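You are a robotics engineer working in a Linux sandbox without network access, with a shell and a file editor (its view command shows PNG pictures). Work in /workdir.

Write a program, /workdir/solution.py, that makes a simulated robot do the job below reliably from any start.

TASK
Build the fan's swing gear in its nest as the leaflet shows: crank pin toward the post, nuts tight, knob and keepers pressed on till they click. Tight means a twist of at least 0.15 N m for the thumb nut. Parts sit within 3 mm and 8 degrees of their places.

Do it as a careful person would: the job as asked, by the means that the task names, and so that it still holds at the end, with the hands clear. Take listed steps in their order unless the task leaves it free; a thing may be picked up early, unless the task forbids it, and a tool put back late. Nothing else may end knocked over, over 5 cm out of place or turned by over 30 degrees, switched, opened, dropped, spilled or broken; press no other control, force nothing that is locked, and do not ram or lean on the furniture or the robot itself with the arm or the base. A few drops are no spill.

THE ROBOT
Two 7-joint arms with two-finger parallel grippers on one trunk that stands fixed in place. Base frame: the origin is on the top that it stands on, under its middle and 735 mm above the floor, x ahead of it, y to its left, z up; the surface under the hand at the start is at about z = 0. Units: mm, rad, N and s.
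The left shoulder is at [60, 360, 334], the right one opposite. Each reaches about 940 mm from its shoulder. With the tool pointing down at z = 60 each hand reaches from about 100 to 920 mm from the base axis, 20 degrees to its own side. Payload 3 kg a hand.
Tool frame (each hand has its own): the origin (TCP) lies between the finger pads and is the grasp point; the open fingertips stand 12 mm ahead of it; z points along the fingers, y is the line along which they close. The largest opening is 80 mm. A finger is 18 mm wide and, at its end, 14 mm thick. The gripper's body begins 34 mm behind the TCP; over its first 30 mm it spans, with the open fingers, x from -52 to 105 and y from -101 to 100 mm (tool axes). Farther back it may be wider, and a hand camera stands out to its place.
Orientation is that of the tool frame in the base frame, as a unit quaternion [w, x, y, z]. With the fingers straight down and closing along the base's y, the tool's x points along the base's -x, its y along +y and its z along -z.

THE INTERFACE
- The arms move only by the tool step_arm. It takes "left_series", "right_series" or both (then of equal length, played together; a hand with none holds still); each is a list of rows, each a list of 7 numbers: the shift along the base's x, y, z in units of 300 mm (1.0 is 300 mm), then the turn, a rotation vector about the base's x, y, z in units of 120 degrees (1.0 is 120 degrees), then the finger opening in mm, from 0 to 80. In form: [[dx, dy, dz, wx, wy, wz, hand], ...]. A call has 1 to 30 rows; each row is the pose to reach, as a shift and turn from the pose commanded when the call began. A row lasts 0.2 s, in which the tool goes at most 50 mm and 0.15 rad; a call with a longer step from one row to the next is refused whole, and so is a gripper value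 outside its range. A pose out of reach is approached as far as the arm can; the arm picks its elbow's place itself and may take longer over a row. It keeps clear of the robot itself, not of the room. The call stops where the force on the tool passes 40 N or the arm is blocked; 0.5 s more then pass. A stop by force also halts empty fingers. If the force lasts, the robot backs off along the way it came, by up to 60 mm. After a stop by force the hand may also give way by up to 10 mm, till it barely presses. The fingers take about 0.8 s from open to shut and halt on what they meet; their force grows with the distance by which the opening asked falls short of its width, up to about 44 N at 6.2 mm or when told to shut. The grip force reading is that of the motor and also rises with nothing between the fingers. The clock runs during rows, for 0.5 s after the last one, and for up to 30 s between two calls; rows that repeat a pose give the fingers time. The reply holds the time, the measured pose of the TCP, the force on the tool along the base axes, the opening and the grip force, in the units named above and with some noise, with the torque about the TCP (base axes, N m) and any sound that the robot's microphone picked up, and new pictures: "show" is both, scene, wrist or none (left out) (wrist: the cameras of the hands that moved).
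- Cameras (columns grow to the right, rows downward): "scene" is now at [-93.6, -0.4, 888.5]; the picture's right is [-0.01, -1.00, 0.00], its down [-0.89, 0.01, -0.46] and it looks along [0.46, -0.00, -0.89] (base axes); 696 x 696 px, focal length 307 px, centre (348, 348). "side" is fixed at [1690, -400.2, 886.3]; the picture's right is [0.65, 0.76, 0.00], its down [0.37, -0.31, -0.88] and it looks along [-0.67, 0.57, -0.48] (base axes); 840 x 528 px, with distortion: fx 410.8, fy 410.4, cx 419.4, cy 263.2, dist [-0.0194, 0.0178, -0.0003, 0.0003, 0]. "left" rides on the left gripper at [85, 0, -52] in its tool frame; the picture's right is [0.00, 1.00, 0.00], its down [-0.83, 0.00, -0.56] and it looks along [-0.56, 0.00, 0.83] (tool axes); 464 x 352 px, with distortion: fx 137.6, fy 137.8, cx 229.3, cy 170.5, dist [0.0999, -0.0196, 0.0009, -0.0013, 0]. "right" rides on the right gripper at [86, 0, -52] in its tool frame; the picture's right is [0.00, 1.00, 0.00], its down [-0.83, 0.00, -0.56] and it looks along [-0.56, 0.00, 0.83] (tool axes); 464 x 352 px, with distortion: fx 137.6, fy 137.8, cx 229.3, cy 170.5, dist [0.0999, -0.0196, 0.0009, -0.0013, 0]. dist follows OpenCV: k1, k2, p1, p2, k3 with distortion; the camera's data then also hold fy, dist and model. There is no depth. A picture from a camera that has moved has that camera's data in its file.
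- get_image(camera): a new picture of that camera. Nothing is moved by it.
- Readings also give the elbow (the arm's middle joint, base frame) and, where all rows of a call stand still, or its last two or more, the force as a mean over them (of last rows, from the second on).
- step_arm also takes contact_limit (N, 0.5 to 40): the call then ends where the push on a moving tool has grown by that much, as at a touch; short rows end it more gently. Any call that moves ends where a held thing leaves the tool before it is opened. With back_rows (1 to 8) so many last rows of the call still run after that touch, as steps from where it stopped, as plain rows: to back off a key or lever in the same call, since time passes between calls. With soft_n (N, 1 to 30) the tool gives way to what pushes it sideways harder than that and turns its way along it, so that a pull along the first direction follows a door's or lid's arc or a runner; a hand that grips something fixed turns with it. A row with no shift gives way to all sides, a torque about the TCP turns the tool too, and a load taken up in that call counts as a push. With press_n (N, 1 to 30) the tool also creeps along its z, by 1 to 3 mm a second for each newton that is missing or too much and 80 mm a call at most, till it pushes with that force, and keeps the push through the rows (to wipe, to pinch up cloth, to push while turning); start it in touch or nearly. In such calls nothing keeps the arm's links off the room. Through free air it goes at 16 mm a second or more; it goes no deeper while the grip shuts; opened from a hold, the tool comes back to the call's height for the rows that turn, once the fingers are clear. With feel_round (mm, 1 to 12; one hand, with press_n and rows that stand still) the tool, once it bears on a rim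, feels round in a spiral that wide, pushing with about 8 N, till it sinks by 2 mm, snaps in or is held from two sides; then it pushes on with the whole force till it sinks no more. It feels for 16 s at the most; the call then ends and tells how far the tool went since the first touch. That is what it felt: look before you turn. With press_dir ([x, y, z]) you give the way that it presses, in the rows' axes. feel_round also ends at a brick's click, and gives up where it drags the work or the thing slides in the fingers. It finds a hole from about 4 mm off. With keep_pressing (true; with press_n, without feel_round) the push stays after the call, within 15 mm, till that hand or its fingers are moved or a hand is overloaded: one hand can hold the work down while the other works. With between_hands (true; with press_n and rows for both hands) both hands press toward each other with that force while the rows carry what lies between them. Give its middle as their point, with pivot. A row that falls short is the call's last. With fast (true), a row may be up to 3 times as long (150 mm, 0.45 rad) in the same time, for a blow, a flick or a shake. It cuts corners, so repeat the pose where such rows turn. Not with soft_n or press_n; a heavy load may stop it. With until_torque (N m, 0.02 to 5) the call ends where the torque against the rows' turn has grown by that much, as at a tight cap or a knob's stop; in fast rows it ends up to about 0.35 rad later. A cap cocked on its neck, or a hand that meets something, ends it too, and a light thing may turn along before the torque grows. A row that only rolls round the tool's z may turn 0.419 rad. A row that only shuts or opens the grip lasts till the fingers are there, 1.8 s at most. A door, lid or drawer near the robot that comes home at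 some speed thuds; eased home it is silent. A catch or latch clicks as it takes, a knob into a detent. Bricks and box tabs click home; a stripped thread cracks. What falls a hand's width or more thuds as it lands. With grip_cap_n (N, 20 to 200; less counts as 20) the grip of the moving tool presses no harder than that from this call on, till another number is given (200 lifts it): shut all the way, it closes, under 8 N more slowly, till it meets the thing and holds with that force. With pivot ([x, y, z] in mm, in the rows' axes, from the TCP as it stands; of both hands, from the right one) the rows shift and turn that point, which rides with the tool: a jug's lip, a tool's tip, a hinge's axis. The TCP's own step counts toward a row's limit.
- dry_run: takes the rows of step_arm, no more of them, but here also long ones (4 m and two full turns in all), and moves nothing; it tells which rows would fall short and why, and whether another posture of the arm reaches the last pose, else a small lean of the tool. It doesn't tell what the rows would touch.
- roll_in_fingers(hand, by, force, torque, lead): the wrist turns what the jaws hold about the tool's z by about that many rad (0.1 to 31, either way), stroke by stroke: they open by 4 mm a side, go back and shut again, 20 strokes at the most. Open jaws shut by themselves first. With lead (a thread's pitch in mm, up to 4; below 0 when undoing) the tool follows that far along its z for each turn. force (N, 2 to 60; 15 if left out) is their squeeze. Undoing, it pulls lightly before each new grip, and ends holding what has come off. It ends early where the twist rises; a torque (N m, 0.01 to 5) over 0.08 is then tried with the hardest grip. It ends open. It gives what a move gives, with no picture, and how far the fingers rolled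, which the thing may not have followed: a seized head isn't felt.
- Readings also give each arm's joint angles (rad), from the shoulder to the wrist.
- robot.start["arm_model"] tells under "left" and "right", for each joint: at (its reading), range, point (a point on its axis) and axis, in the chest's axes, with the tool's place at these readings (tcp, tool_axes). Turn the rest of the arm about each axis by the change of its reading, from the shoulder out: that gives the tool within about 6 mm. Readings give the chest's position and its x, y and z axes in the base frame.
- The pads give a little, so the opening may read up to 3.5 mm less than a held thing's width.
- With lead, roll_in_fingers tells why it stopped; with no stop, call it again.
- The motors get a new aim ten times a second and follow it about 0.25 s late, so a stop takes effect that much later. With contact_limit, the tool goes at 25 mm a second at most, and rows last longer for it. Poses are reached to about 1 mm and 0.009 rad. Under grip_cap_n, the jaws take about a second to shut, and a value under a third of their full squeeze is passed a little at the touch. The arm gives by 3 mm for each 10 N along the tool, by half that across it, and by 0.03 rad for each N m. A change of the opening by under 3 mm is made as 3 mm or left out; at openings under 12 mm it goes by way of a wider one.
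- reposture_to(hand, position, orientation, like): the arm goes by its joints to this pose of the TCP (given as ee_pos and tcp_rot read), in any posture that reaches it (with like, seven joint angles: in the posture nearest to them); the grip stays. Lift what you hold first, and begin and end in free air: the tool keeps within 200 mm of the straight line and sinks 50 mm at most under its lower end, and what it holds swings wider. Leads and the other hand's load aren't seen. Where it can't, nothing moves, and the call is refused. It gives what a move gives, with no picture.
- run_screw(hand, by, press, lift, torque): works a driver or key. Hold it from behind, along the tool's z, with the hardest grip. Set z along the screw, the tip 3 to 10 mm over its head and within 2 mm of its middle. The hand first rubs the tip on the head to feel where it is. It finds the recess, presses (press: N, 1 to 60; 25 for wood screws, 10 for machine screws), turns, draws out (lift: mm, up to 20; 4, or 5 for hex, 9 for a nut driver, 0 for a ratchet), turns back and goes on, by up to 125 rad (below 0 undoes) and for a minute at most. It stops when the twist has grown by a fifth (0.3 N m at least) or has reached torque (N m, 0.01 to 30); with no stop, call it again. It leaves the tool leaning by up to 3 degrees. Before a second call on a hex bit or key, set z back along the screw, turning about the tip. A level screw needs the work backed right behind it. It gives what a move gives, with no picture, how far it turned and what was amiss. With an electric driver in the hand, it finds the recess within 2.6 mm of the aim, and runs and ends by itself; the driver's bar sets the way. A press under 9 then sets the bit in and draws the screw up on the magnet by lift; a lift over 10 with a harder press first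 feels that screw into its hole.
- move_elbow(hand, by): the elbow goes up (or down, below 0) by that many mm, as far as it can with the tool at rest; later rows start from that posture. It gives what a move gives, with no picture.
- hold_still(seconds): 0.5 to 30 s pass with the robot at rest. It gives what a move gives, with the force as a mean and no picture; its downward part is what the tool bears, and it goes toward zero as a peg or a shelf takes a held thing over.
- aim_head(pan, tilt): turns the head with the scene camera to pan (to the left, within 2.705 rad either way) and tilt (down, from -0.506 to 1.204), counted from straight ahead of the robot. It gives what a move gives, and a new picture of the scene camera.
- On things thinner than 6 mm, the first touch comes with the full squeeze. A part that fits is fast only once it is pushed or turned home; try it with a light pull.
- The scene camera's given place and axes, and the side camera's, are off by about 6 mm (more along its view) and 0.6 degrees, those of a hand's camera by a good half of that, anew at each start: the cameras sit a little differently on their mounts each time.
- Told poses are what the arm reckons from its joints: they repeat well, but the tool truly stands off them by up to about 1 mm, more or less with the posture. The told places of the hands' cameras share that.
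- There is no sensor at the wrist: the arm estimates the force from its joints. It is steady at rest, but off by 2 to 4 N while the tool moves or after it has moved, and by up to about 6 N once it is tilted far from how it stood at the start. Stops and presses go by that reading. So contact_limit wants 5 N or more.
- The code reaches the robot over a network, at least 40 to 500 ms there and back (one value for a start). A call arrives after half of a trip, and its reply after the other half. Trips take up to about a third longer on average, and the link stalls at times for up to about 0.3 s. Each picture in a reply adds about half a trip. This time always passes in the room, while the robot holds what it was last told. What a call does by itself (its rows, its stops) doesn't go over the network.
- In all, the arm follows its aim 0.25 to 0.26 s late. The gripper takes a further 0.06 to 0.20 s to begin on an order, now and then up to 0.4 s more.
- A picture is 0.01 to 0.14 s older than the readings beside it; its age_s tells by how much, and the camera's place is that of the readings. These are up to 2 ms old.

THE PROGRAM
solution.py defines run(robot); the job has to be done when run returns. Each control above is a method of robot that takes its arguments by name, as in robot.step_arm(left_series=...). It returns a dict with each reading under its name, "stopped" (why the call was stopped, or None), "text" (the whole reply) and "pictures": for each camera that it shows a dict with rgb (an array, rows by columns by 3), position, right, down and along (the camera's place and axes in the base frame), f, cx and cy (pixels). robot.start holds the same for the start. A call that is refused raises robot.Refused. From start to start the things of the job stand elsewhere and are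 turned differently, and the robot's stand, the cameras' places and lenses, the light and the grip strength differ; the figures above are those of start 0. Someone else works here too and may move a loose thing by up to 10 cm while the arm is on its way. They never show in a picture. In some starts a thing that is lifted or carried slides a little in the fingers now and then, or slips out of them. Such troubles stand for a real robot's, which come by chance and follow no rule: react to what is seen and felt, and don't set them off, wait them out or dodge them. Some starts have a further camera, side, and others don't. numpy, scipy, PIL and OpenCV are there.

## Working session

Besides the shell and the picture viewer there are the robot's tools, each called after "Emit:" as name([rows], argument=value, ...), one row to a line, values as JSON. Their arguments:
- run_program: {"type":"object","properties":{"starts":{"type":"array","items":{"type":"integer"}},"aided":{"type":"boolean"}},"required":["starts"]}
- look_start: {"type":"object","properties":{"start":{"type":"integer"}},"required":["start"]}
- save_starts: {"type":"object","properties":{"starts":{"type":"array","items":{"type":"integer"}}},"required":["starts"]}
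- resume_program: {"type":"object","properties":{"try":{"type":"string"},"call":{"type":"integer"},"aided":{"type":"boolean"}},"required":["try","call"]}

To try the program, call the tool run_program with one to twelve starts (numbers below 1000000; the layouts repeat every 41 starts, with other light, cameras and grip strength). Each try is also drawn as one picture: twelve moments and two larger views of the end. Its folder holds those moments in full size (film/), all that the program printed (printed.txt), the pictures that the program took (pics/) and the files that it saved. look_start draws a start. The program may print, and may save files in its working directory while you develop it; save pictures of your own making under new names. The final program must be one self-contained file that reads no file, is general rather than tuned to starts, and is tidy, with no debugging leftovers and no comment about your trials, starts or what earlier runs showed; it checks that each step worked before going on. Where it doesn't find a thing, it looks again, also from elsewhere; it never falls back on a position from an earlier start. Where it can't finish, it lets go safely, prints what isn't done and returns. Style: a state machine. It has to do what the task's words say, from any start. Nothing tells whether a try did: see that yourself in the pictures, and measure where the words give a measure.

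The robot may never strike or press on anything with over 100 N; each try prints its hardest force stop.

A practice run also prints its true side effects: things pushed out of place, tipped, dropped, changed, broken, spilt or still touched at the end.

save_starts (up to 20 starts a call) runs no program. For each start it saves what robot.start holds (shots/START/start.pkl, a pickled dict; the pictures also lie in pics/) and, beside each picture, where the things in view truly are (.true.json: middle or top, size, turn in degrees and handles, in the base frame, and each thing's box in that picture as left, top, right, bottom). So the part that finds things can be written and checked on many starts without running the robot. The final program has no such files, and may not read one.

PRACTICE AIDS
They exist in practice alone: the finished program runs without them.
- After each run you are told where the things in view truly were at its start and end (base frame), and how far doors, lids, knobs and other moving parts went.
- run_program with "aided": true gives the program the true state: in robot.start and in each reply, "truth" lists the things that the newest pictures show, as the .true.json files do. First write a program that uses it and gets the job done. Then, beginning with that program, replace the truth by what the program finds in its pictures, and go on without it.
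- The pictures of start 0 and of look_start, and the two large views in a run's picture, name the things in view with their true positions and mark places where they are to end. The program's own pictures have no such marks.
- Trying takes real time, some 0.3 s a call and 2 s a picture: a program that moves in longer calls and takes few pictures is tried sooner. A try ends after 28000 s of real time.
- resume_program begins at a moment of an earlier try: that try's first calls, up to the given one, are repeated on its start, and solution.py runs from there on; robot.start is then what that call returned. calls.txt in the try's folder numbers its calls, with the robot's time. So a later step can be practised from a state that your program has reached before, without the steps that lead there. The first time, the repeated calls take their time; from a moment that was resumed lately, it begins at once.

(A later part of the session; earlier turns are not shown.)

```bash
cd /workdir && ls && wc -l src/* && cat final.sh mk.sh && cat /tmp/n2.py
```

```text
dev
dump.py
final.sh
head.txt
mk.sh
pics
pr.sh
runs
shots
solution.py
src
start0
   129 src/10_base.py
   115 src/20_kin.py
   203 src/30_shapes.py
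   108 src/35_parts.py
   282 src/40_arm.py
   252 src/50_vision.py
   215 src/60_cell.py
   214 src/70_find.py
   143 src/75_scout.py
   338 src/80_plan.py
   471 src/90_job.py
  2470 total
#!/bin/bash
# builds the final solution: no harness, no DEV lines
cd /workdir; { cat head.txt; cat src/*.py | grep -v '#DEV'; printf '\n\ndef run(robot):\n    Job(robot).run()\n'; } > ${1:-solution.py}
python3 -c "import ast;ast.parse(open('${1:-solution.py}').read())"; grep -n '.\{121,\}\|dev(\|true(' ${1:-solution.py}; wc ${1:-solution.py}
#!/bin/bash
# builds the practice solution: sources + harness + the run() given on stdin
cd /workdir; cat src/*.py dev/harness.py > solution.py; cat >> solution.py; python3 -c "import ast;ast.parse(open('solution.py').read())"
exec(open('/workdir/dev/load.py').read())
j=ck('042_start452',443,'choose'); c=j.cell
p=[p for p in c.loose if p.kind is IDLER][0]; pl=Planner(c,p,j.shunned)
def show(l,f): print(l,f and (round(f[0],2),f[1].part.kind.name,f[1].to_seat,round(f[1].risk,1),f[1].hand,dt(f[1].part.pose@f[1].grip.pose)),flush=True)
t=time.time()
show('seat',pl.to_seat()); print(pl.can_pick(plain_grips),pl.can_pick(plain_grips,np.inf)); show('open',pl.to_open_board(plain_grips)); show('best',best_plan([pl],True)); print(time.time()-t)
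print([(q.kind.name,q.centre) for q in c.fitted], p.centre, c.board.p)
```

```bash
cd /workdir && grep -n "rake\|make_room\|can_pick\|def best_plan\|RISKY" src/*.py
```

```text
src/80_plan.py:11:DETOUR, RAKING, CLEARING, SPARE, RISKY = 2.0, 8.0, 4.0, 2.0, 4.5
src/80_plan.py:24:# Without a place_posture it is not picked up, but raked to its goal.
src/80_plan.py:152:    def can_pick(self, choice, most=RISKY):
src/80_plan.py:243:        spots = islice(self.open_spots(), 2 * self.can_pick(choice, np.inf))
src/80_plan.py:254:    def rakes(self, heading):
src/80_plan.py:256:        part, rakes = self.part, []
src/80_plan.py:271:                rakes += [(cost + attitude(hand, tool) + self.failures(hand, tool), (hand, grip)) for hand in HANDS]
src/80_plan.py:272:        return rakes
src/80_plan.py:294:    def rake(self):
src/80_plan.py:296:        rakes = lru_cache(None)(self.rakes)
src/80_plan.py:309:            found = cheapest(rakes(heading), partial(stroke, poses), patience=20)
src/80_plan.py:311:            return found if found and moved.can_pick(plain_grips) else None
src/80_plan.py:315:    def make_room(self):
src/80_plan.py:319:        for other in [] if self.can_pick(plain_grips) else sorted(gaps, key=gaps.get)[:3]:
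src/80_plan.py:320:            if Planner(cell, self.part, others=cell.things(self.part, other)).can_pick(plain_grips):
src/80_plan.py:327:def best_plan(planners, second_try):
src/80_plan.py:333:    if found is None or found[1].risk > RISKY or second_try and found[0] > 5:
src/80_plan.py:335:    if found is None or found[1].risk > RISKY:
src/80_plan.py:337:            found = best_of([found, planner.to_open_board(edge_grips), planner.rake(), planner.make_room()])
src/90_job.py:146:        return self.rake if self.plan.place_posture is None else self.grip
src/90_job.py:205:    def rake(self):
src/90_job.py:213:        dev('  raked', arm.aim.p - start.p, stroke, arm.force)  #DEV
```

```bash
cd /workdir && cat src/80_plan.py
```

```text
# ---------------------------------------------------------------- choosing a grip

HEADINGS = rad(np.arange(0, 360, 10))
LEANS = rad(np.arange(-180, 180, 7.5))
# How far beside and ahead of the TCP the grip point lies, how far it is moved up the part, and what that costs.
PLAIN_HOLDS = [(0, 6, 0, 0.0), (0, 3, 0, 0.3), (0, 8.5, 0, 0.6), (0, 7, 4, 1.2)]
FACE_HOLDS = [(0, 6, 0, 1.5), (0, 10, 0, 2.0), (0, 14, 0, 3.0)]
EDGE_HOLDS = list(product((-7.5, -4, 0, 4, 7.5), (3, 7, 10.5), (0, 3, 9), [0.5]))
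DETOUR, RAKING, CLEARING, SPARE, RISKY = 2.0, 8.0, 4.0, 2.0, 4.5
MOST_DROP, RAKE_GAP = 8.0, 3.5


class Grip:
    """The tool's pose in a part's frame. twin is the grip with which a round part goes down just the same."""

    def __init__(self, pose, width, cost, twin=None):
        self.pose, self.width, self.cost, self.twin = pose, width, cost, twin or self
        self.wide, self.narrow = round(min(width + 11, 80)), round(max(width + 6, 13))


# A part is picked with a hand and a grip, and goes to its seat or down on the board for a new grip.
# Without a place_posture it is not picked up, but raked to its goal.
Plan = namedtuple('Plan', 'part hand grip opening pick_posture goal place_posture to_seat risk')


def grips_across(kind, holds):
    places = [(kind.grip, kind.width, 0)] + [(z * UP, width, SPARE) for z, width in kind.spare]
    for (point, width, extra), lean, (aside, ahead, up, cost) in product(places, LEANS, holds):
        tool = tool_pose(point + up * np.sign(np.cos(lean)) * UP, 0, lean)
        yield Grip(tool @ Pose((aside, 0, -ahead)), width, cost + extra)


def grips_on_faces(kind, holds):
    """The grips on the two ends of a round part."""
    for side, (aside, ahead, up, cost) in product(SIDES, holds):
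        if kind.fits is None and kind.height < 70 and not up:
            tool = Pose(kind.shape.centre, rot_vec(vec(side * np.pi / 2, 0, 0)))
            yield Grip(tool @ Pose((aside, 0, -ahead)), kind.height, cost)


@lru_cache(None)
def plain_grips(kind):
    return [*grips_across(kind, PLAIN_HOLDS), *filter(partial(bite, kind), grips_on_faces(kind, FACE_HOLDS))]


@lru_cache(None)
def edge_grips(kind):
    """Grips for tight places, which hold a part with only an edge or a corner of the pads."""
    grips = [*grips_across(kind, EDGE_HOLDS), *grips_on_faces(kind, EDGE_HOLDS)]
    return [grip for grip in (drawn_back(kind, grip, (0, 0, 0)) for grip in grips) if grip.cost < np.inf]


def from_all_sides(kind, grips):
    """Yields the grips turned round a part and, if its ends are alike, end for end."""
    for grip, heading in product(grips, HEADINGS if kind.sides is None else rad(kind.sides)):
        twin = grip if kind.fits is None else None
        turned = Grip(grip.pose.turned(rot_z(heading), kind.grip), grip.width, grip.cost, twin)
        yield turned
        if kind.two_ended:
            yield Grip(kind.flip @ turned.pose, grip.width, grip.cost, turned.twin)


def bite(kind, grip):
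    """How long the patch is in which the pads lie on the part; 0 if it keeps to their very rims."""
    pad = lattice(9, 0, 9, 0.5)
    points = pad + (0, grip.width / 2 - 0.4, FINGERTIP - 9)
    touching = pad[(kind.shape.distance(grip.pose([points, points * (1, -1, 1)])) < 0).all(0)]
    return np.linalg.norm(np.ptp(touching, axis=0)) if (np.abs(touching).max(1) <= 7).any() else 0.0


@lru_cache(None)
def drawn_back(kind, grip, shift):
    """A grip moved by a shift in the tool's frame, with a cost for the hold that this loses."""
    moved = Grip(grip.pose @ Pose(shift), grip.width, 0)
    hold = bite(kind, moved)
    moved.cost = grip.cost + 0.5 + 8 / hold if hold > 3 else np.inf
    return moved


def attitude(hand, tool):
    """A first guess at how awkward a tool pose is; infinite for one that is out of the question."""
    upright, roll = -tool.R[2, 2], abs(tool.R[2, 1])
    if upright < 0.375 or roll > 0.5:
        return np.inf
    return 2.2 * np.arccos(min(upright, 1)) + 3 * roll + unhandiness(hand, tool_yaw(tool))


class Planner:
    """Searches the hands, and the ways to grip a part, for the move with the most room."""

    def __init__(self, cell, part, shunned=(), others=None):
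        self.cell, self.part, self.kind, self.shunned = cell, part, part.kind, shunned
        self.others = others or cell.things(part)
        self.picking, self.grips = lru_cache(None)(self.picking), lru_cache(None)(self.grips)

    def off_the_ground(self, grip):
        """A grip, raised if the fingers would meet the ground."""
        tool = self.part.pose @ grip.pose
        tips = tool(fingertips(grip.wide))
        lack = (self.cell.ground(tips) + 1 - tips[:, 2]).max()
        if lack < 0.15:
            return grip
        upward = tool.R[2] * (1, 0, 1)
        shift = (lack * upward / (upward @ upward)).round(1)
        twin = drawn_back(self.kind, grip.twin, tuple(shift))
        return Grip(grip.pose @ Pose(shift), grip.width, twin.cost, twin)

    def may_do(self, grip):
        """A quick test that the hand stays off the ground and the robot's feet."""
        tool = self.part.pose @ grip.pose
        corners = tool(hand_corners(grip.narrow))
        return (grip.cost < np.inf and (corners[:, 2] > self.cell.ground(corners)).all()
                and foot_gap(tool(HAND_SPHERES), RADII[HAND_FROM:]) > LEAST_ROOM)

    def grips(self, choice):
        """The grips of a choice that are worth a closer look."""
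        grips = (grip for grip in from_all_sides(self.kind, choice(self.kind))
                 if attitude('left', self.part.pose @ grip.pose) < np.inf)
        if choice is plain_grips:
            grips = map(self.off_the_ground, grips)
        return sorted(filter(self.may_do, grips), key=lambda grip: grip.cost)

    def access(self, hand, grip, pose, opening, bodies, margin=0.0):
        """The cost of having the hand on a part at a pose, and the posture above it; None if it cannot be."""
        tool = pose @ grip.pose
        crowding = self.cell.crowding(tool, opening, bodies, margin)
        if crowding is None:
            return None
        lowest = min(tool(hand_points(opening))[:, 2].min(), Part(self.kind, pose).points[:, 2].min())
        found = self.cell.arms[hand].posture_for(tool, SAFE_HEIGHT - lowest)
        return found and (crowding + 0.5 * found[0], found[1])

    def failures(self, hand, tool):
        """A cost for the picks like this one that were tried before."""
        offsets = [np.linalg.norm(tool.p - old.p) for old_hand, old in self.shunned
                   if hand == old_hand and np.trace(tool.R @ old.R.T) > 2.75]
        return sum(2 * (offset < 30) + 2 * ramp(offset, 6, 2) for offset in offsets)

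    def picking(self, hand, grip):
        """The cost of taking the part with a grip, the opening for that and the posture above it; or None."""
        def reach(opening):
            found = self.access(hand, grip, self.part.pose, opening, self.others + [self.part], 2.5)
            return found and (found[0], (opening, found[1]))

        found = cheapest([(0, grip.wide), (1.5, grip.narrow)], reach)
        if found:
            eye = (self.part.pose @ grip.pose).raised(20)(self.cell.lenses[hand].on_tool.p)
            return found[0] + 1.5 * any(body.hides(self.part.centre[None], eye)[0] for body in self.others), found[1]

    def can_pick(self, choice, most=RISKY):
        """Whether some grip of a choice takes the part at less than a cost."""
        found = (self.picking(hand, grip) for grip, hand in product(self.grips(choice), HANDS))
        return any(pick and pick[0] < most for pick in found)

    def placing(self, hand, grip, goals):
        """The best of some (cost, pose of the part): its cost, the pose and the posture above it; or None."""
        def reach(pose):
            found = self.access(hand, grip, pose, grip.narrow, self.others)
            return found and (found[0], (pose, found[1]))
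        return cheapest([(cost + attitude(hand, pose @ grip.pose), pose) for cost, pose in goals], reach)

    def search(self, choice, goals, to_seat):
        """The best plan with its cost, or None. goals(grip) lists (cost, pose of the part)."""
        goals = lru_cache(None)(goals)

        @lru_cache(None)
        def least(hand, grip):
            return min((cost + attitude(hand, pose @ grip.pose) for cost, pose in goals(grip)), default=np.inf)

        @lru_cache(None)
        def placing(hand, grip):
            return self.placing(hand, grip, goals(grip))

        def complete(option):
            hand, grip = option
            start = self.picking(hand, grip)
            end = start and placing(hand, grip.twin)
            if end:
                goal = end[1][0] @ grip.twin.pose @ grip.pose.inv()
                risk = start[0] + self.failures(hand, self.part.pose @ grip.pose)
                plan = Plan(self.part, hand, grip, *start[1], goal, end[1][1], to_seat, risk)
                return start[0] + end[0] - least(hand, grip.twin), plan

        options = []
        for hand, grip in product(HANDS, self.grips(choice)):
            tool = self.part.pose @ grip.pose
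            cost = attitude(hand, tool) + grip.cost + 0.1 * (hand != self.cell.active)
            if cost < np.inf:
                options.append((cost + self.failures(hand, tool) + least(hand, grip.twin), (hand, grip)))
        return cheapest(options, complete)

    def to_seat(self):
        """A plan to fit the part. One that can stand is gripped from above, and a nut right along its axis."""
        slant = rad(1 if self.kind is NUT else 50 if self.kind.tilt == 0 else 180)
        turns = HEADINGS if self.kind.fits is None else rad(self.kind.fits)
        goals = [(0.0, self.cell.seat_for(self.kind) @ Pose(R=rot_z(turn))) for turn in turns]
        return self.search(plain_grips, lambda grip: goals if angle_between(grip.pose.axis, -UP) <= slant else [], True)

    def goals_at(self, spot, grip):
        """The ways to put the part down at a spot, the cheaper the nearer they are to how it should rest.

        One that cannot stand is easiest to take up again with its top toward the robot.
        """
        goals = []
        for lean in rad(np.arange(-60, 61, 7.5)):
            tool = tool_pose((0, 0, 0), 0, lean)
            part = Part(self.kind, tool @ grip.pose.inv())
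            bottom = part.points[:, 2].min()
            drop = max(bottom - tool(hand_corners(grip.narrow))[:, 2].min() + 1.2, 0)
            pose = part.pose.shifted(spot - part.centre * (1, 1, 0) + UP * (drop - bottom))
            tilt = np.arccos(np.clip(abs(pose.axis[2]) if self.kind.two_ended else pose.axis[2], -1, 1))
            if drop < MOST_DROP:
                cost = DETOUR + 10 * abs(tilt - self.kind.tilt) + 0.4 * drop
                goals += [(cost, pose.turned(rot_z(turn), spot)) for turn in HEADINGS[::3]]
        return [(cost + self.kind.tilt * (1 + pose.axis[0]), pose) for cost, pose in goals]

    def can_be_fitted_from(self, spot):
        """Whether a part that cannot stand could go to its seat from where it would lie at a spot."""
        lying = Part(self.kind, Pose(R=rot_y(-self.kind.tilt)))
        lying.pose = lying.laid_down()
        lying.pose = lying.pose.shifted(spot - (*lying.centre[:2], lying.points[:, 2].min()))
        return Planner(self.cell, lying, others=self.others).to_seat() is not None

    def open_spots(self):
        """Yields places on the board with much room round them, far enough apart to be worth trying each."""
        points = self.cell.board(lattice(130, 300, 0, 10))
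        room = np.min([body.distance(points + 4 * UP) for body in self.others], 0)
        from_foot = np.hypot(points[:, 0] - SHOULDER[0], np.abs(points[:, 1]) + SHOULDER[1])
        from_edge = 160 - np.abs(points[:, 0] - self.cell.board.p[0])
        cost = np.linalg.norm(points - self.part.centre, axis=1) / 20 - np.minimum(from_foot, 320) / 5
        cost -= np.minimum(room, 60) + np.minimum(from_edge, 60) / 2
        spots = []
        for point in points[cost.argsort()]:
            if len(spots) < 12 and all(np.linalg.norm(point - spot) > 70 for spot in spots):
                spots.append(point)
                if self.kind.tilt == 0 or self.can_be_fitted_from(point):
                    yield point

    def to_open_board(self, choice):
        """A plan to put the part down so that it can be gripped in a better way."""
        spots = islice(self.open_spots(), 2 * self.can_pick(choice, np.inf))
        return best_of(self.search(choice, partial(self.goals_at, spot), False) for spot in spots)

    def put_aside(self, plan):
        """A plan under way, changed so that the part goes down on the board."""
        for spot in self.open_spots():
            found = self.placing(plan.hand, plan.grip, self.goals_at(spot, plan.grip))
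            if found:
                return plan._replace(goal=found[1][0], place_posture=found[1][1], to_seat=False)
        raise Trouble(f'no room to put the {self.kind.name} down')

    def rakes(self, heading):
        """The ways to set one finger of the open hand behind the part for a push, as (cost, (hand, grip))."""
        part, rakes = self.part, []
        way, across, _ = rot_z(heading).T
        extent = (part.points - part.centre) @ way
        sweep = np.linspace(0, np.ptp(extent), 9)[:, None, None] * way + (RAKE_GAP + 1) * way
        for side, lean, roll, aside in product(SIDES, rad(np.arange(-30, 51, 7.5)), rad([0, 8, 15]), range(-8, 9, 4)):
            tool = tool_pose((0, 0, 0), heading - side * np.pi / 2, lean).turned(rot_vec(-roll * across), 0 * UP)
            pad = lattice(9, 0, 9, 1.5) + (0, -40 * side, FINGERTIP - 9)
            ahead = extent.min() - RAKE_GAP - (tool(pad) @ way).max()
            tool = tool.shifted(part.centre + ahead * way + (aside - tool((0, 0, 9)) @ across) * across)
            corners = tool(hand_corners(80))
            tool = tool.raised((self.cell.ground(corners) + 1.5 - corners[:, 2]).max())
            touching = tool(pad)[(part.distance(tool(pad) + sweep) < 0).any(0)]
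            grip = Grip(part.pose.inv() @ tool, 80, 0)
            if len(touching) > 4 and self.may_do(grip):
                cost = 12 / len(touching) + 3 * abs((touching.mean(0) - part.centre) @ across) / self.kind.shape.radius
                rakes += [(cost + attitude(hand, tool) + self.failures(hand, tool), (hand, grip)) for hand in HANDS]
        return rakes

    def free_run(self, way):
        """The poses through which the part can slide in a direction, at steps of 5 mm."""
        cell, poses = self.cell, []
        level = cell.ground(self.part.centre)
        for distance in range(5, 115, 5):
            moved = Part(self.kind, self.part.pose.shifted(distance * way))
            solid = moved.centre + np.linspace(0, 1, 6)[:, None, None] * (moved.points - moved.centre)
            gap = min(body.distance(solid).min() for body in self.others + cell.scenery())
            if gap < 0 or (cell.ground(solid) != level).any() or TABLE.distance(cell.board.inv()(solid)).max() > 0:
                break
            poses.append(moved.pose)
        return poses

    def slides(self):
        """Yields (cost, (heading, poses on the way)) for the ways to slide the part."""
        for heading in np.arctan2(*self.part.pose.axis[1::-1]) + VIEW_HEADINGS:
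            run = self.free_run(rot_z(heading)[:, 0])
            for steps in {min(len(run), most) for most in (7, 12, 22)} - {0, 1}:
                yield RAKING + abs(steps - 9) / 6, (heading, run[:steps])

    def rake(self):
        """A plan to push the part over the ground to where it can be gripped."""
        rakes = lru_cache(None)(self.rakes)

        def stroke(poses, option):
            hand, grip = option
            tools = [pose @ grip.pose for pose in (self.part.pose, *poses)]
            gaps = foot_gap(np.array([tool(HAND_SPHERES) for tool in tools]), RADII[HAND_FROM:])
            start = gaps.min() >= min(gaps[0], 0) and self.picking(hand, grip)
            end = start and self.access(hand, grip, poses[-1], 80, self.others)
            if end and all(self.cell.crowding(tool, 80, self.others, 0) is not None for tool in tools[1:-1]):
                return start[0] + end[0], Plan(self.part, hand, grip, *start[1], poses[-1], None, False, start[0])

        def complete(slide):
            heading, poses = slide
            found = cheapest(rakes(heading), partial(stroke, poses), patience=20)
            moved = Planner(self.cell, Part(self.kind, poses[-1]), others=self.others)
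            return found if found and moved.can_pick(plain_grips) else None

        return cheapest(self.slides(), complete, patience=12)

    def make_room(self):
        """A plan to put down elsewhere a loose part that keeps the hand from this one."""
        cell = self.cell
        gaps = {other: other.distance(self.part.points).min() for other in cell.loose if other is not self.part}
        for other in [] if self.can_pick(plain_grips) else sorted(gaps, key=gaps.get)[:3]:
            if Planner(cell, self.part, others=cell.things(self.part, other)).can_pick(plain_grips):
                found = Planner(cell, other, self.shunned).to_open_board(plain_grips)
                if found:
                    return found[0] + CLEARING, found[1]
        return None


def best_plan(planners, second_try):
    """The best plan for any of some parts, with its cost; None if there is none.

    A part goes straight to its seat unless that is risky, or awkward at a second try.
    """
    found = best_of(planner.to_seat() for planner in planners)
    if found is None or found[1].risk > RISKY or second_try and found[0] > 5:
        found = best_of([found, *(planner.to_open_board(plain_grips) for planner in planners)])
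    if found is None or found[1].risk > RISKY:
        for planner in planners:
            found = best_of([found, planner.to_open_board(edge_grips), planner.rake(), planner.make_room()])
    return found
```

```bash
cd /workdir && cat src/90_job.py
```

```text
# ---------------------------------------------------------------- the job

CALIBRATION_VIEWS = rad([(-30, 41, 28), (45, 11, 28), (100, 45, 10), (165, 26, 40)])
NUT_PITCH, NUT_TRAVEL, NUT_TCP, NUT_OPENING = 1.0, 6.05, 15.0, 36
NUT_LEAD = NUT_PITCH / (2 * np.pi)
TIGHT, TOO_TIGHT = 0.17, 0.6
# The fingers twist hardest on the knurl's corners, so each round of short strokes starts at another angle.
STROKES = [(first, *6 * [0.12]) for first in (2.0, 2.035, 2.07)]
PUSHES = (15, 22, 30)
PIN_GRIP = vec(CRANK_THROW, 0, 57 + FINGERTIP)
BOSS = Shape(Cylinder(10.9, 45, 49.5))
PIN, CAPPED_PIN = Shape(CRANK.shape.solids[-1]), Shape(Cylinder(6.5, 54.3, 65.3, (CRANK_THROW, 0)))
CRANK_STEP, LINK_STEP, KEEPER_STEP = ([kind for kind, _ in STEPS].index(kind) for kind in (CRANK, LINK, KEEPER))
GLARE = 0.68
MOST_SETBACKS = 12


class Job:
    """The state machine. Each state is a method that returns the next state."""

    def __init__(self, robot):
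        self.robot, self.cell = robot, Cell(robot)
        self.scout = Scout(self.cell)
        self.calibrated = self.tight = False
        self.step = self.setbacks = self.blocks = self.proud = 0
        self.shunned = []
        self.part = self.plan = self.held = self.goal = self.last_seen = None

    def run(self):
        state = self.find_case
        while state:
            try:
                state = state()
            except (Trouble, self.robot.Refused, ValueError, IndexError, cv2.error) as trouble:
                print(f'Step {self.step + 1}: {trouble}')
                self.setbacks += 1
                state = self.recover
            if state and self.setbacks > MOST_SETBACKS:
                state = self.give_up()

    @property
    def kind(self):
        return STEPS[self.step][0]

    @property
    def seat(self):
        return self.cell.case.pose @ STEPS[self.step][1]

    @property
    def arm(self):
        return self.cell.arms[self.cell.active]

    # -- getting to know the table

    def find_case(self):
        cell = self.cell
        for hand, slant in product(HANDS, rad([25, 10])):
            if cell.find_case(cell.look_at(cell.board((0, 0, 10)), 300, slant + 0.05 * self.setbacks, hands=[hand])):
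                return self.calibrate
        raise Trouble('the gear case is not to be seen')

    def calibrate(self):
        cell = self.cell
        middle = cell.board((0, -10, 25))
        pictures = [cell.look_at(middle, 150, slant, sight, hands=[hand], yaws=[yaw * MIRROR[hand][1]])
                    for hand in HANDS for yaw, slant, sight in CALIBRATION_VIEWS]
        support = cell.calibrate(pictures)
        dev('  calibrated', round(support, 2), cell.board.p, np.degrees(cell.board.yaw))  #DEV
        if support < 0.45:
            raise Trouble('the pictures of the gear case do not agree')
        self.calibrated = True
        cell.loose = [Part(kind, cell.board @ kind.home) for kind, _ in STEPS if kind.home is not None]
        return self.survey

    def survey(self):
        """Maps the parts that are missing.

        One that is nowhere on the table may have fallen into its seat, or else lie where the map shows another.
        """
        cell = self.cell
        self.scout.survey(self.kind, self.last_seen)
        cell.loose = [part for part in cell.loose if not (part.kind is self.kind and part.lies_at(self.seat))]
        if any(part.kind is self.kind for part in cell.loose):
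            return self.choose
        self.setbacks += 1
        if self.setbacks > 3:
            cell.loose = [part for part in cell.loose if part.kind.home is not None]
        self.part, self.goal = Part(self.kind, self.seat), self.seat
        cell.fitted.append(self.part)
        return self.verify

    def lose_track(self):
        """Takes the part off the map, to be looked for again."""
        cell, self.last_seen = self.cell, self.part.centre
        cell.loose = [part for part in cell.loose if part is not self.part]
        cell.fitted = [part for part in cell.fitted if part is not self.part]
        self.part = self.held = None

    def next_step(self):
        self.step, self.setbacks, self.shunned, self.tight = self.step + 1, 0, [], False
        self.part, self.last_seen, self.scout.case_pictures = None, None, []
        return self.true_crank if self.step in (LINK_STEP, KEEPER_STEP, len(STEPS)) else self.choose

    # -- picking

    def choose(self):
        cell = self.cell
        if self.step == len(STEPS):
            return self.finish if self.all_clicked() else self.press_on_top
        planners = [Planner(cell, part, self.shunned) for part in cell.loose if part.kind is self.kind]
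        if not planners:
            return self.survey
        if self.kind.colour == cell.case.colour and not self.scout.case_pictures:
            self.scout.note_case()
        found = best_plan(planners, bool(self.shunned))
        if found is None:
            self.part = planners[0].part
            raise Trouble(f'no grip on the {self.kind.name}')
        self.plan, self.part, self.blocks = found[1], found[1].part, 0
        dev('  plan', round(found[0], 2), self.plan.to_seat, 'risk', round(self.plan.risk, 1), self.plan.hand, dt(self.part.pose @ self.plan.grip.pose), '->', dt(self.plan.goal @ self.plan.grip.pose))  #DEV
        return self.approach

    def approach(self):
        """Stops just above the part and checks that it still lies as mapped."""
        cell, part, grip = self.cell, self.part, self.plan.grip
        tool = part.pose @ grip.pose
        self.shunned.append((self.plan.hand, tool))
        cell.travel(self.plan.hand, self.plan.pick_posture)
        top = max(part.points[:, 2].max(), cell.board.p[2] + 12)
        above = top + 7 - tool(hand_corners(self.plan.opening))[:, 2].min()
        self.arm.come_down(tool, above, opening=self.plan.opening, contact_limit=14)
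        picture = cell.photo(cell.active)
        lying = abs(part.pose.axis[2]) < 0.9
        if lying and part.kind is not SHAFT:
            spread = (0.7, 0.7, 0, 0, 0, 0.02)
        else:
            spread = (2, 2, 0.5, 0, 0, 0.05 * (lying or part.kind.fits is not None))
        pose, support = fit_body(part, [picture], spread, [*cell.things(part), cell.rim()])
        dev('  near', pose.p - part.pose.p, np.degrees(rot_log(pose.R @ part.pose.R.T)), round(support, 2), Part(part.kind, pose).centre, true(picture, part.kind))  #DEV
        if support < 0.33 or np.linalg.norm(pose(part.shape.centre) - part.centre) > 2.5 + 0.5 * self.setbacks:
            raise Trouble(f'the {part.kind.name} is not where it was')
        part.pose = pose
        self.arm.go((pose @ grip.pose).raised(above))
        return self.rake if self.plan.place_posture is None else self.grip

    def grip(self):
        cell, arm, part, grip = self.cell, self.arm, self.part, self.plan.grip
        tool = part.pose @ grip.pose
        tips = tool(fingertips(self.plan.opening))
        if part.pose.axis[2] < 0.7 and (tips[:, 2] - cell.ground(tips)).min() < 1.5:
            arm.move(tool.raised(-4), 1, hold=1, contact_limit=6)
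            dev('  touched', arm.tool.p - tool.p, arm.force)  #DEV
        else:
            arm.move(tool, 5, hold=1, contact_limit=10)
        if arm.aim.p[2] > tool.p[2] + 2:
            raise Trouble('the fingers met something on the way down')
        arm.set_opening(0)
        dev('  width', arm.width, arm.force, arm.tool.p - (part.pose @ grip.pose).p)  #DEV
        self.check_grip()
        held = arm.tool.inv() @ part.pose
        self.held = held.shifted(-held(grip.pose.p) * (0, 1, 0))
        cell.loose.remove(part)
        arm.load = self.held(part.shape.creases[0][::5])
        self.in_hand(cell.photo(arm.hand))  #DEV
        return self.carry
  #DEV
    def in_hand(self, picture):  #DEV
        part = Part(self.part.kind, picture.tool @ self.held)  #DEV
        dev('  in hand TRUE', [((t[0] - part.centre) @ picture.tool.R, t[1:]) for t in true(picture, part.kind) if np.linalg.norm(t[0] - part.centre) < 25])  #DEV

    def grips_part(self):
        return abs(self.arm.width - self.plan.grip.width + 1) < 2.5

    def check_grip(self):
        if not self.grips_part():
            raise Trouble(f'the fingers do not hold the {self.part.kind.name}')

    def carry(self):
        self.cell.travel(self.plan.hand, self.plan.place_posture)
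        self.check_grip()
        self.goal = self.plan.goal
        above = self.kind.entry + 8 if self.plan.to_seat else 20
        self.arm.come_down(self.goal @ self.held.inv(), above, contact_limit=12)
        return self.align if self.plan.to_seat else self.set_down

    def let_go(self):
        arm = self.arm
        self.part.pose, self.held = arm.tool @ self.held, None
        arm.load = np.zeros((0, 3))
        arm.set_opening(self.plan.grip.narrow)

    def lower_to_board(self):
        self.arm.move(self.goal.raised(-1) @ self.held.inv(), 2, hold=1, contact_limit=6)
        self.let_go()
        self.arm.rise()

    def set_down(self):
        """Puts the part on the board, to be picked again in a better way."""
        self.shunned = []
        self.lower_to_board()
        return self.find_again

    def rake(self):
        """Sets one finger down behind the part and pushes it into the open."""
        arm, part = self.arm, self.part
        stroke = (self.plan.goal.p - part.pose.p) * (1, 1, 0)
        arm.move(part.pose @ self.plan.grip.pose, 3, hold=1, contact_limit=8)
        start = arm.aim
        dev('  behind', arm.tool.p - (part.pose @ self.plan.grip.pose).p, arm.force)  #DEV
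        arm.move(start.shifted(stroke + RAKE_GAP * unit(stroke)), 3, hold=3, contact_limit=12)
        dev('  raked', arm.aim.p - start.p, stroke, arm.force)  #DEV
        arm.move(arm.aim.shifted(-RAKE_GAP * unit(stroke)))
        part.pose = part.pose.shifted(arm.aim.p - start.p)
        arm.rise()
        return self.find_again

    def find_again(self):
        """Maps a part anew after it was moved on the board."""
        kind = self.part.kind
        self.setbacks += 1
        self.lose_track()
        self.scout.inspect(kind, self.last_seen)
        return self.survey

    # -- fitting

    def align(self):
        """Brings the part right over its seat, by a picture that shows both."""
        cell, arm, part = self.cell, self.arm, self.part
        in_case = cell.case.pose.inv() @ self.plan.goal
        for _ in range(3):
            self.check_grip()
            picture = cell.photo(arm.hand)
            part.pose = picture.tool @ self.held
            self.in_hand(picture)  #DEV
            case, _ = fit_body(cell.case, [picture], (1, 1, 1, 0.003, 0.003, 0.003), [part, *cell.fitted],
                               reaches=(3, 2, 1.5, 1.5))
            self.goal = case @ in_case
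            dev('  case', case.p - cell.case.pose.p, round(_, 2), 'error', self.goal.p - part.pose.p, np.degrees(rot_log(self.goal.R @ part.pose.R.T)))  #DEV
            if np.linalg.norm((self.goal.p - part.pose.p)[:2]) < 0.4:
                break
            arm.go(self.goal.raised(self.kind.entry + 4) @ part.pose.inv() @ arm.aim, hold=1)
        return self.insert

    def offset(self):
        """How far the part in the hand is from its seat."""
        return self.arm.tool.p - (self.goal @ self.held.inv()).p

    def straighten(self):
        """Takes back most of a sideways drift, so that nothing is left leaning."""
        drift = self.offset() * (1, 1, 0)
        self.arm.move(self.arm.aim.shifted(-unit(drift) * max(np.linalg.norm(drift) - 0.7, 0)), 1, hold=1)

    def insert(self):
        """Lowers the part till it bears. A few mm may be left over where it has slid down in the fingers."""
        arm, kind = self.arm, self.kind
        arm.move(arm.aim.raised(-self.offset()[2] - 2), 2, hold=1, contact_limit=7)
        dev('  short by', round(self.offset()[2], 2), self.offset()[:2], arm.force)  #DEV
        self.check_grip()
        if self.offset()[2] > kind.proud + 1.5:
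            arm.press(10, 2, feel_round=3 + 2 * self.blocks)
            dev('  felt, short by', round(self.offset()[2], 2), self.offset()[:2], arm.force, extra(self.cell.reply))  #DEV
            self.check_grip()
            if self.offset()[2] > max(kind.proud + 3.5, 5.5):
                raise Trouble(f'the {kind.name} does not go in')
            self.straighten()
        return {NUT: self.screw, KNOB: self.press, KEEPER: self.press}.get(kind, self.release)

    def leave_in_seat(self):
        self.part.pose, self.held = self.goal, None
        self.arm.load = np.zeros((0, 3))
        self.cell.fitted.append(self.part)

    def release(self):
        self.leave_in_seat()
        self.arm.set_opening(self.plan.grip.narrow)
        return self.verify

    def screw(self):
        """Runs the nut down its stud. The hand drifts as it rolls, so it is set right between the runs."""
        if self.held is None:
            self.cell.hover(self.goal.p + NUT_TCP * UP, HEADINGS, self.proud, NUT_OPENING)
        else:
            self.leave_in_seat()
            self.proud = NUT_TRAVEL
        arm = self.arm
        for _ in range(4):
            rolled, tight = arm.roll(float(np.clip(self.proud / NUT_LEAD + 2, 3, 31)), 0.2, NUT_PITCH)
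            self.proud -= rolled * NUT_LEAD
            dev('  rolled', rolled, tight, arm.tool.p - self.goal.p)  #DEV
            tool = tool_pose(self.goal.p + (NUT_TCP + max(self.proud, 0)) * UP, tool_yaw(arm.aim))
            arm.move(tool, 3, hold=1, opening=NUT_OPENING, contact_limit=10)
            if self.proud < (1 if tight else 0):
                break
        return self.tighten

    def tighten(self):
        """Turns the nut on with the full grip. Its twist is read at rest, as the drop when the fingers let go."""
        arm, stud = self.arm, self.goal.p
        for stroke in np.ravel(STROKES):
            if stroke > 1:
                arm.wind_back(sum(STROKES[0]) + 0.3, stud)
            arm.set_opening(0)
            if abs(arm.width - NUT.width + 1) > 2.5:
                raise Trouble('the fingers do not hold the nut')
            arm.turn(-stroke, stud, until_torque=TOO_TIGHT)
            loaded = arm.twist
            dev('  twist', stroke, round(loaded, 3), arm.width, arm.reading('finger_force'), arm.tool.p - stud, arm.q[6])  #DEV
            arm.set_opening(NUT_OPENING)
            dev('    drop', round(loaded - arm.twist, 3))  #DEV
            self.tight = loaded - arm.twist > TIGHT
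            if self.tight:
                return self.verify
        raise Trouble('the nut does not get tight')

    def push_fits(self):
        """The push-on parts that are on their pins, or being put there, the latest first."""
        parts = self.cell.fitted + [self.part] * (self.held is not None)
        return [part for part in reversed(parts) if part.kind in CAPS]

    def all_clicked(self):
        return self.cell.clicked >= len(self.push_fits())

    def push_till_click(self, forces):
        """Pushes harder and harder, and then eases off. A force of None is the most that the arm gives."""
        arm = self.arm
        for force in forces:
            if not self.all_clicked():
                if force:
                    arm.press(force, 8)
                else:
                    arm.move(arm.aim.raised(-18), 2, hold=1)
                dev('  pressed', force, arm.tool.p - self.goal.p, arm.force, extra(self.cell.reply)[1:])  #DEV
        arm.press(7, 6)
        dev('  eased', arm.tool.p - self.goal.p, arm.force)  #DEV

    def press(self):
        self.push_till_click(PUSHES)
        self.straighten()
        return self.release

    def press_on_top(self):
        """Presses with the shut fingertips on the parts of which one has not clicked."""
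        self.setbacks += 1
        for part in self.push_fits():
            if not self.all_clicked():
                top = self.cell.hover(part.pose((0, 0, part.kind.height + FINGERTIP)), HEADINGS, part.kind.proud + 6, 0)
                self.arm.move(top.raised(-2), 2, hold=1, contact_limit=7)
                dev('  touch', self.arm.tool.p - top.p)  #DEV
                self.push_till_click((*PUSHES, None))
        if not self.all_clicked() and self.setbacks > 2:
            print('No click was heard, though the knob and keepers were pressed as hard as the arm can.')
            self.cell.clicked = len(self.push_fits())
        return self.verify if self.part else self.true_crank

    def verify(self):
        """Looks whether the part sits in its seat, and decides what is still to be done with it."""
        part, kind = self.part, self.kind
        found, support = self.scout.near(part)
        seated = support > 0 and found.lies_at(part.pose)
        on_pin = support > 0 and np.linalg.norm((found.centre - part.centre)[:2]) < 2.5
        if kind is NUT and on_pin and not (seated and self.tight):
            self.setbacks, self.proud = self.setbacks + 1, max(found.centre[2] - part.centre[2], 0)
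            return self.screw
        if kind in CAPS and on_pin:
            return self.next_step if self.all_clicked() else self.press_on_top
        if seated and (self.tight or not kind.proud):
            return self.next_step
        print(f'Step {self.step + 1}: the {kind.name} is not in its seat')
        self.lose_track()
        self.setbacks, self.tight = self.setbacks + 1, False
        if support > 0.45:
            self.cell.loose.append(found)
        return self.survey

    # -- the crank's turn

    def crank_turn(self, picture, pin, span):
        """How doubtful a picture of the crank is, the pose of its boss, and the turn of the pin from there.

        Glare on the lid makes it as bright as the boss, and then the edges mislead.
        """
        cell, crank = self.cell, self.cell.fitted[CRANK_STEP]
        others = [body for body in cell.things(crank) if body.distance(crank.pose((CRANK_THROW, 0, 62))) > 0]
        seat = cell.case.pose @ STEPS[CRANK_STEP][1]
        boss, boss_support = fit_body(Body(BOSS, seat), [picture], (1.5, 1.5, 0.3, 0, 0, 0),
                                      others + [Body(pin, seat)], reaches=(3, 2, 1.5, 1.5))
        on_boss, on_lid = (picture.brightness(boss(circle(radius, (0, 0, 49.5))[0])) for radius in (9, 15))
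        turns = rad(np.arange(-span, span + 1, 3))
        shifts = rot_z(turns) @ (CRANK_THROW * seat.R[:, 0]) - CRANK_THROW * seat.R[:, 0]
        turn = turns[picture.edge_match(Body(pin, boss), shifts, others).argmax()]
        pose, support = fit_body(Body(pin, boss @ Pose(R=rot_z(turn))), [picture], (0.2, 1, 0.3, 0, 0, 0), others,
                                 boss.R @ rot_z(turn), (2, 1.5, 1.5))
        x, y, _ = boss.inv()(pose((CRANK_THROW, 0, 0)))
        dev('  crank', np.degrees(turn), np.degrees(np.arctan2(y, x)).round(1), boss.p - seat.p, round(boss_support, 2), round(support, 2), round(on_lid / on_boss, 2), true(picture, CRANK))  #DEV
        doubt = 2 * (min(support, boss_support) < 0.3) + on_lid / on_boss
        return doubt, boss, np.arctan2(y, x)

    def true_crank(self):
        """Checks that the crank pin still points at the post, and turns the crank back if not."""
        cell, seat = self.cell, self.cell.case.pose @ STEPS[CRANK_STEP][1]
        pin, span = CAPPED_PIN if self.step > KEEPER_STEP else PIN, 45 if self.step > LINK_STEP else 180
        for _ in range(4):
            views = []
            for side in (0, np.pi):
                if not views or views[0][0] > GLARE:
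                    tool = cell.hover(seat(PIN_GRIP), [seat.yaw + side], 16, 30)
                    views.append(self.crank_turn(cell.photo(cell.active), pin, span))
            doubt, boss, turn = min(views, key=lambda view: view[0])
            if doubt > 2 or abs(turn) < rad(3 if doubt < GLARE else 9):
                return self.choose
            self.turn_crank(tool, boss, turn)
        print('The crank pin may not point quite at the post.')
        return self.choose

    def turn_crank(self, tool, crank, turn):
        """Takes the pin between the fingertips and moves it round toward the post."""
        arm, stroke = self.arm, np.clip(turn, -0.7, 0.7)
        at_pin = Pose(crank(rot_z(turn) @ PIN_GRIP), rot_z(stroke) @ tool.R)
        arm.go(at_pin.raised(16))
        arm.go(at_pin, 4, hold=1, contact_limit=8)
        arm.set_opening(0)
        arm.turn(-stroke, crank.p)
        arm.set_opening(30)

    # -- the end, and setbacks

    def finish(self):
        for arm in self.cell.arms.values():
            arm.withdraw()
        print('The swing gear is built.')

    def put_aside(self):
        self.part.pose = self.arm.tool @ self.held
        self.plan = Planner(self.cell, self.part).put_aside(self.plan)

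    def recover(self):
        """Gets the hand clear, and goes on from what it still holds."""
        if not self.calibrated:
            return self.find_case
        if self.held is not None and self.grips_part():
            self.arm.rise()
            self.blocks += 1
            if self.blocks > 1:
                self.put_aside()
            return self.carry
        if self.held is not None:
            self.let_go()
        self.arm.set_opening(max(self.arm.opening, self.arm.width + 8))
        self.arm.rise()
        if self.part in self.cell.fitted:
            return self.verify
        if self.part is not None:
            self.lose_track()
        return self.survey if self.step < len(STEPS) else self.finish

    def give_up(self):
        """Puts down what the hand holds, clears the table and says what is left."""
        with suppress(Trouble, self.robot.Refused):
            if self.held is not None and self.grips_part():
                self.arm.rise()
                self.put_aside()
                self.carry()
                self.lower_to_board()
        for arm in self.cell.arms.values():
            with suppress(Trouble, self.robot.Refused):
                arm.set_opening(max(arm.opening, arm.width + 8))
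                arm.withdraw()
        print('Not done:', ', '.join(kind.name for kind, _ in STEPS[self.step:]) or 'the last check')
```

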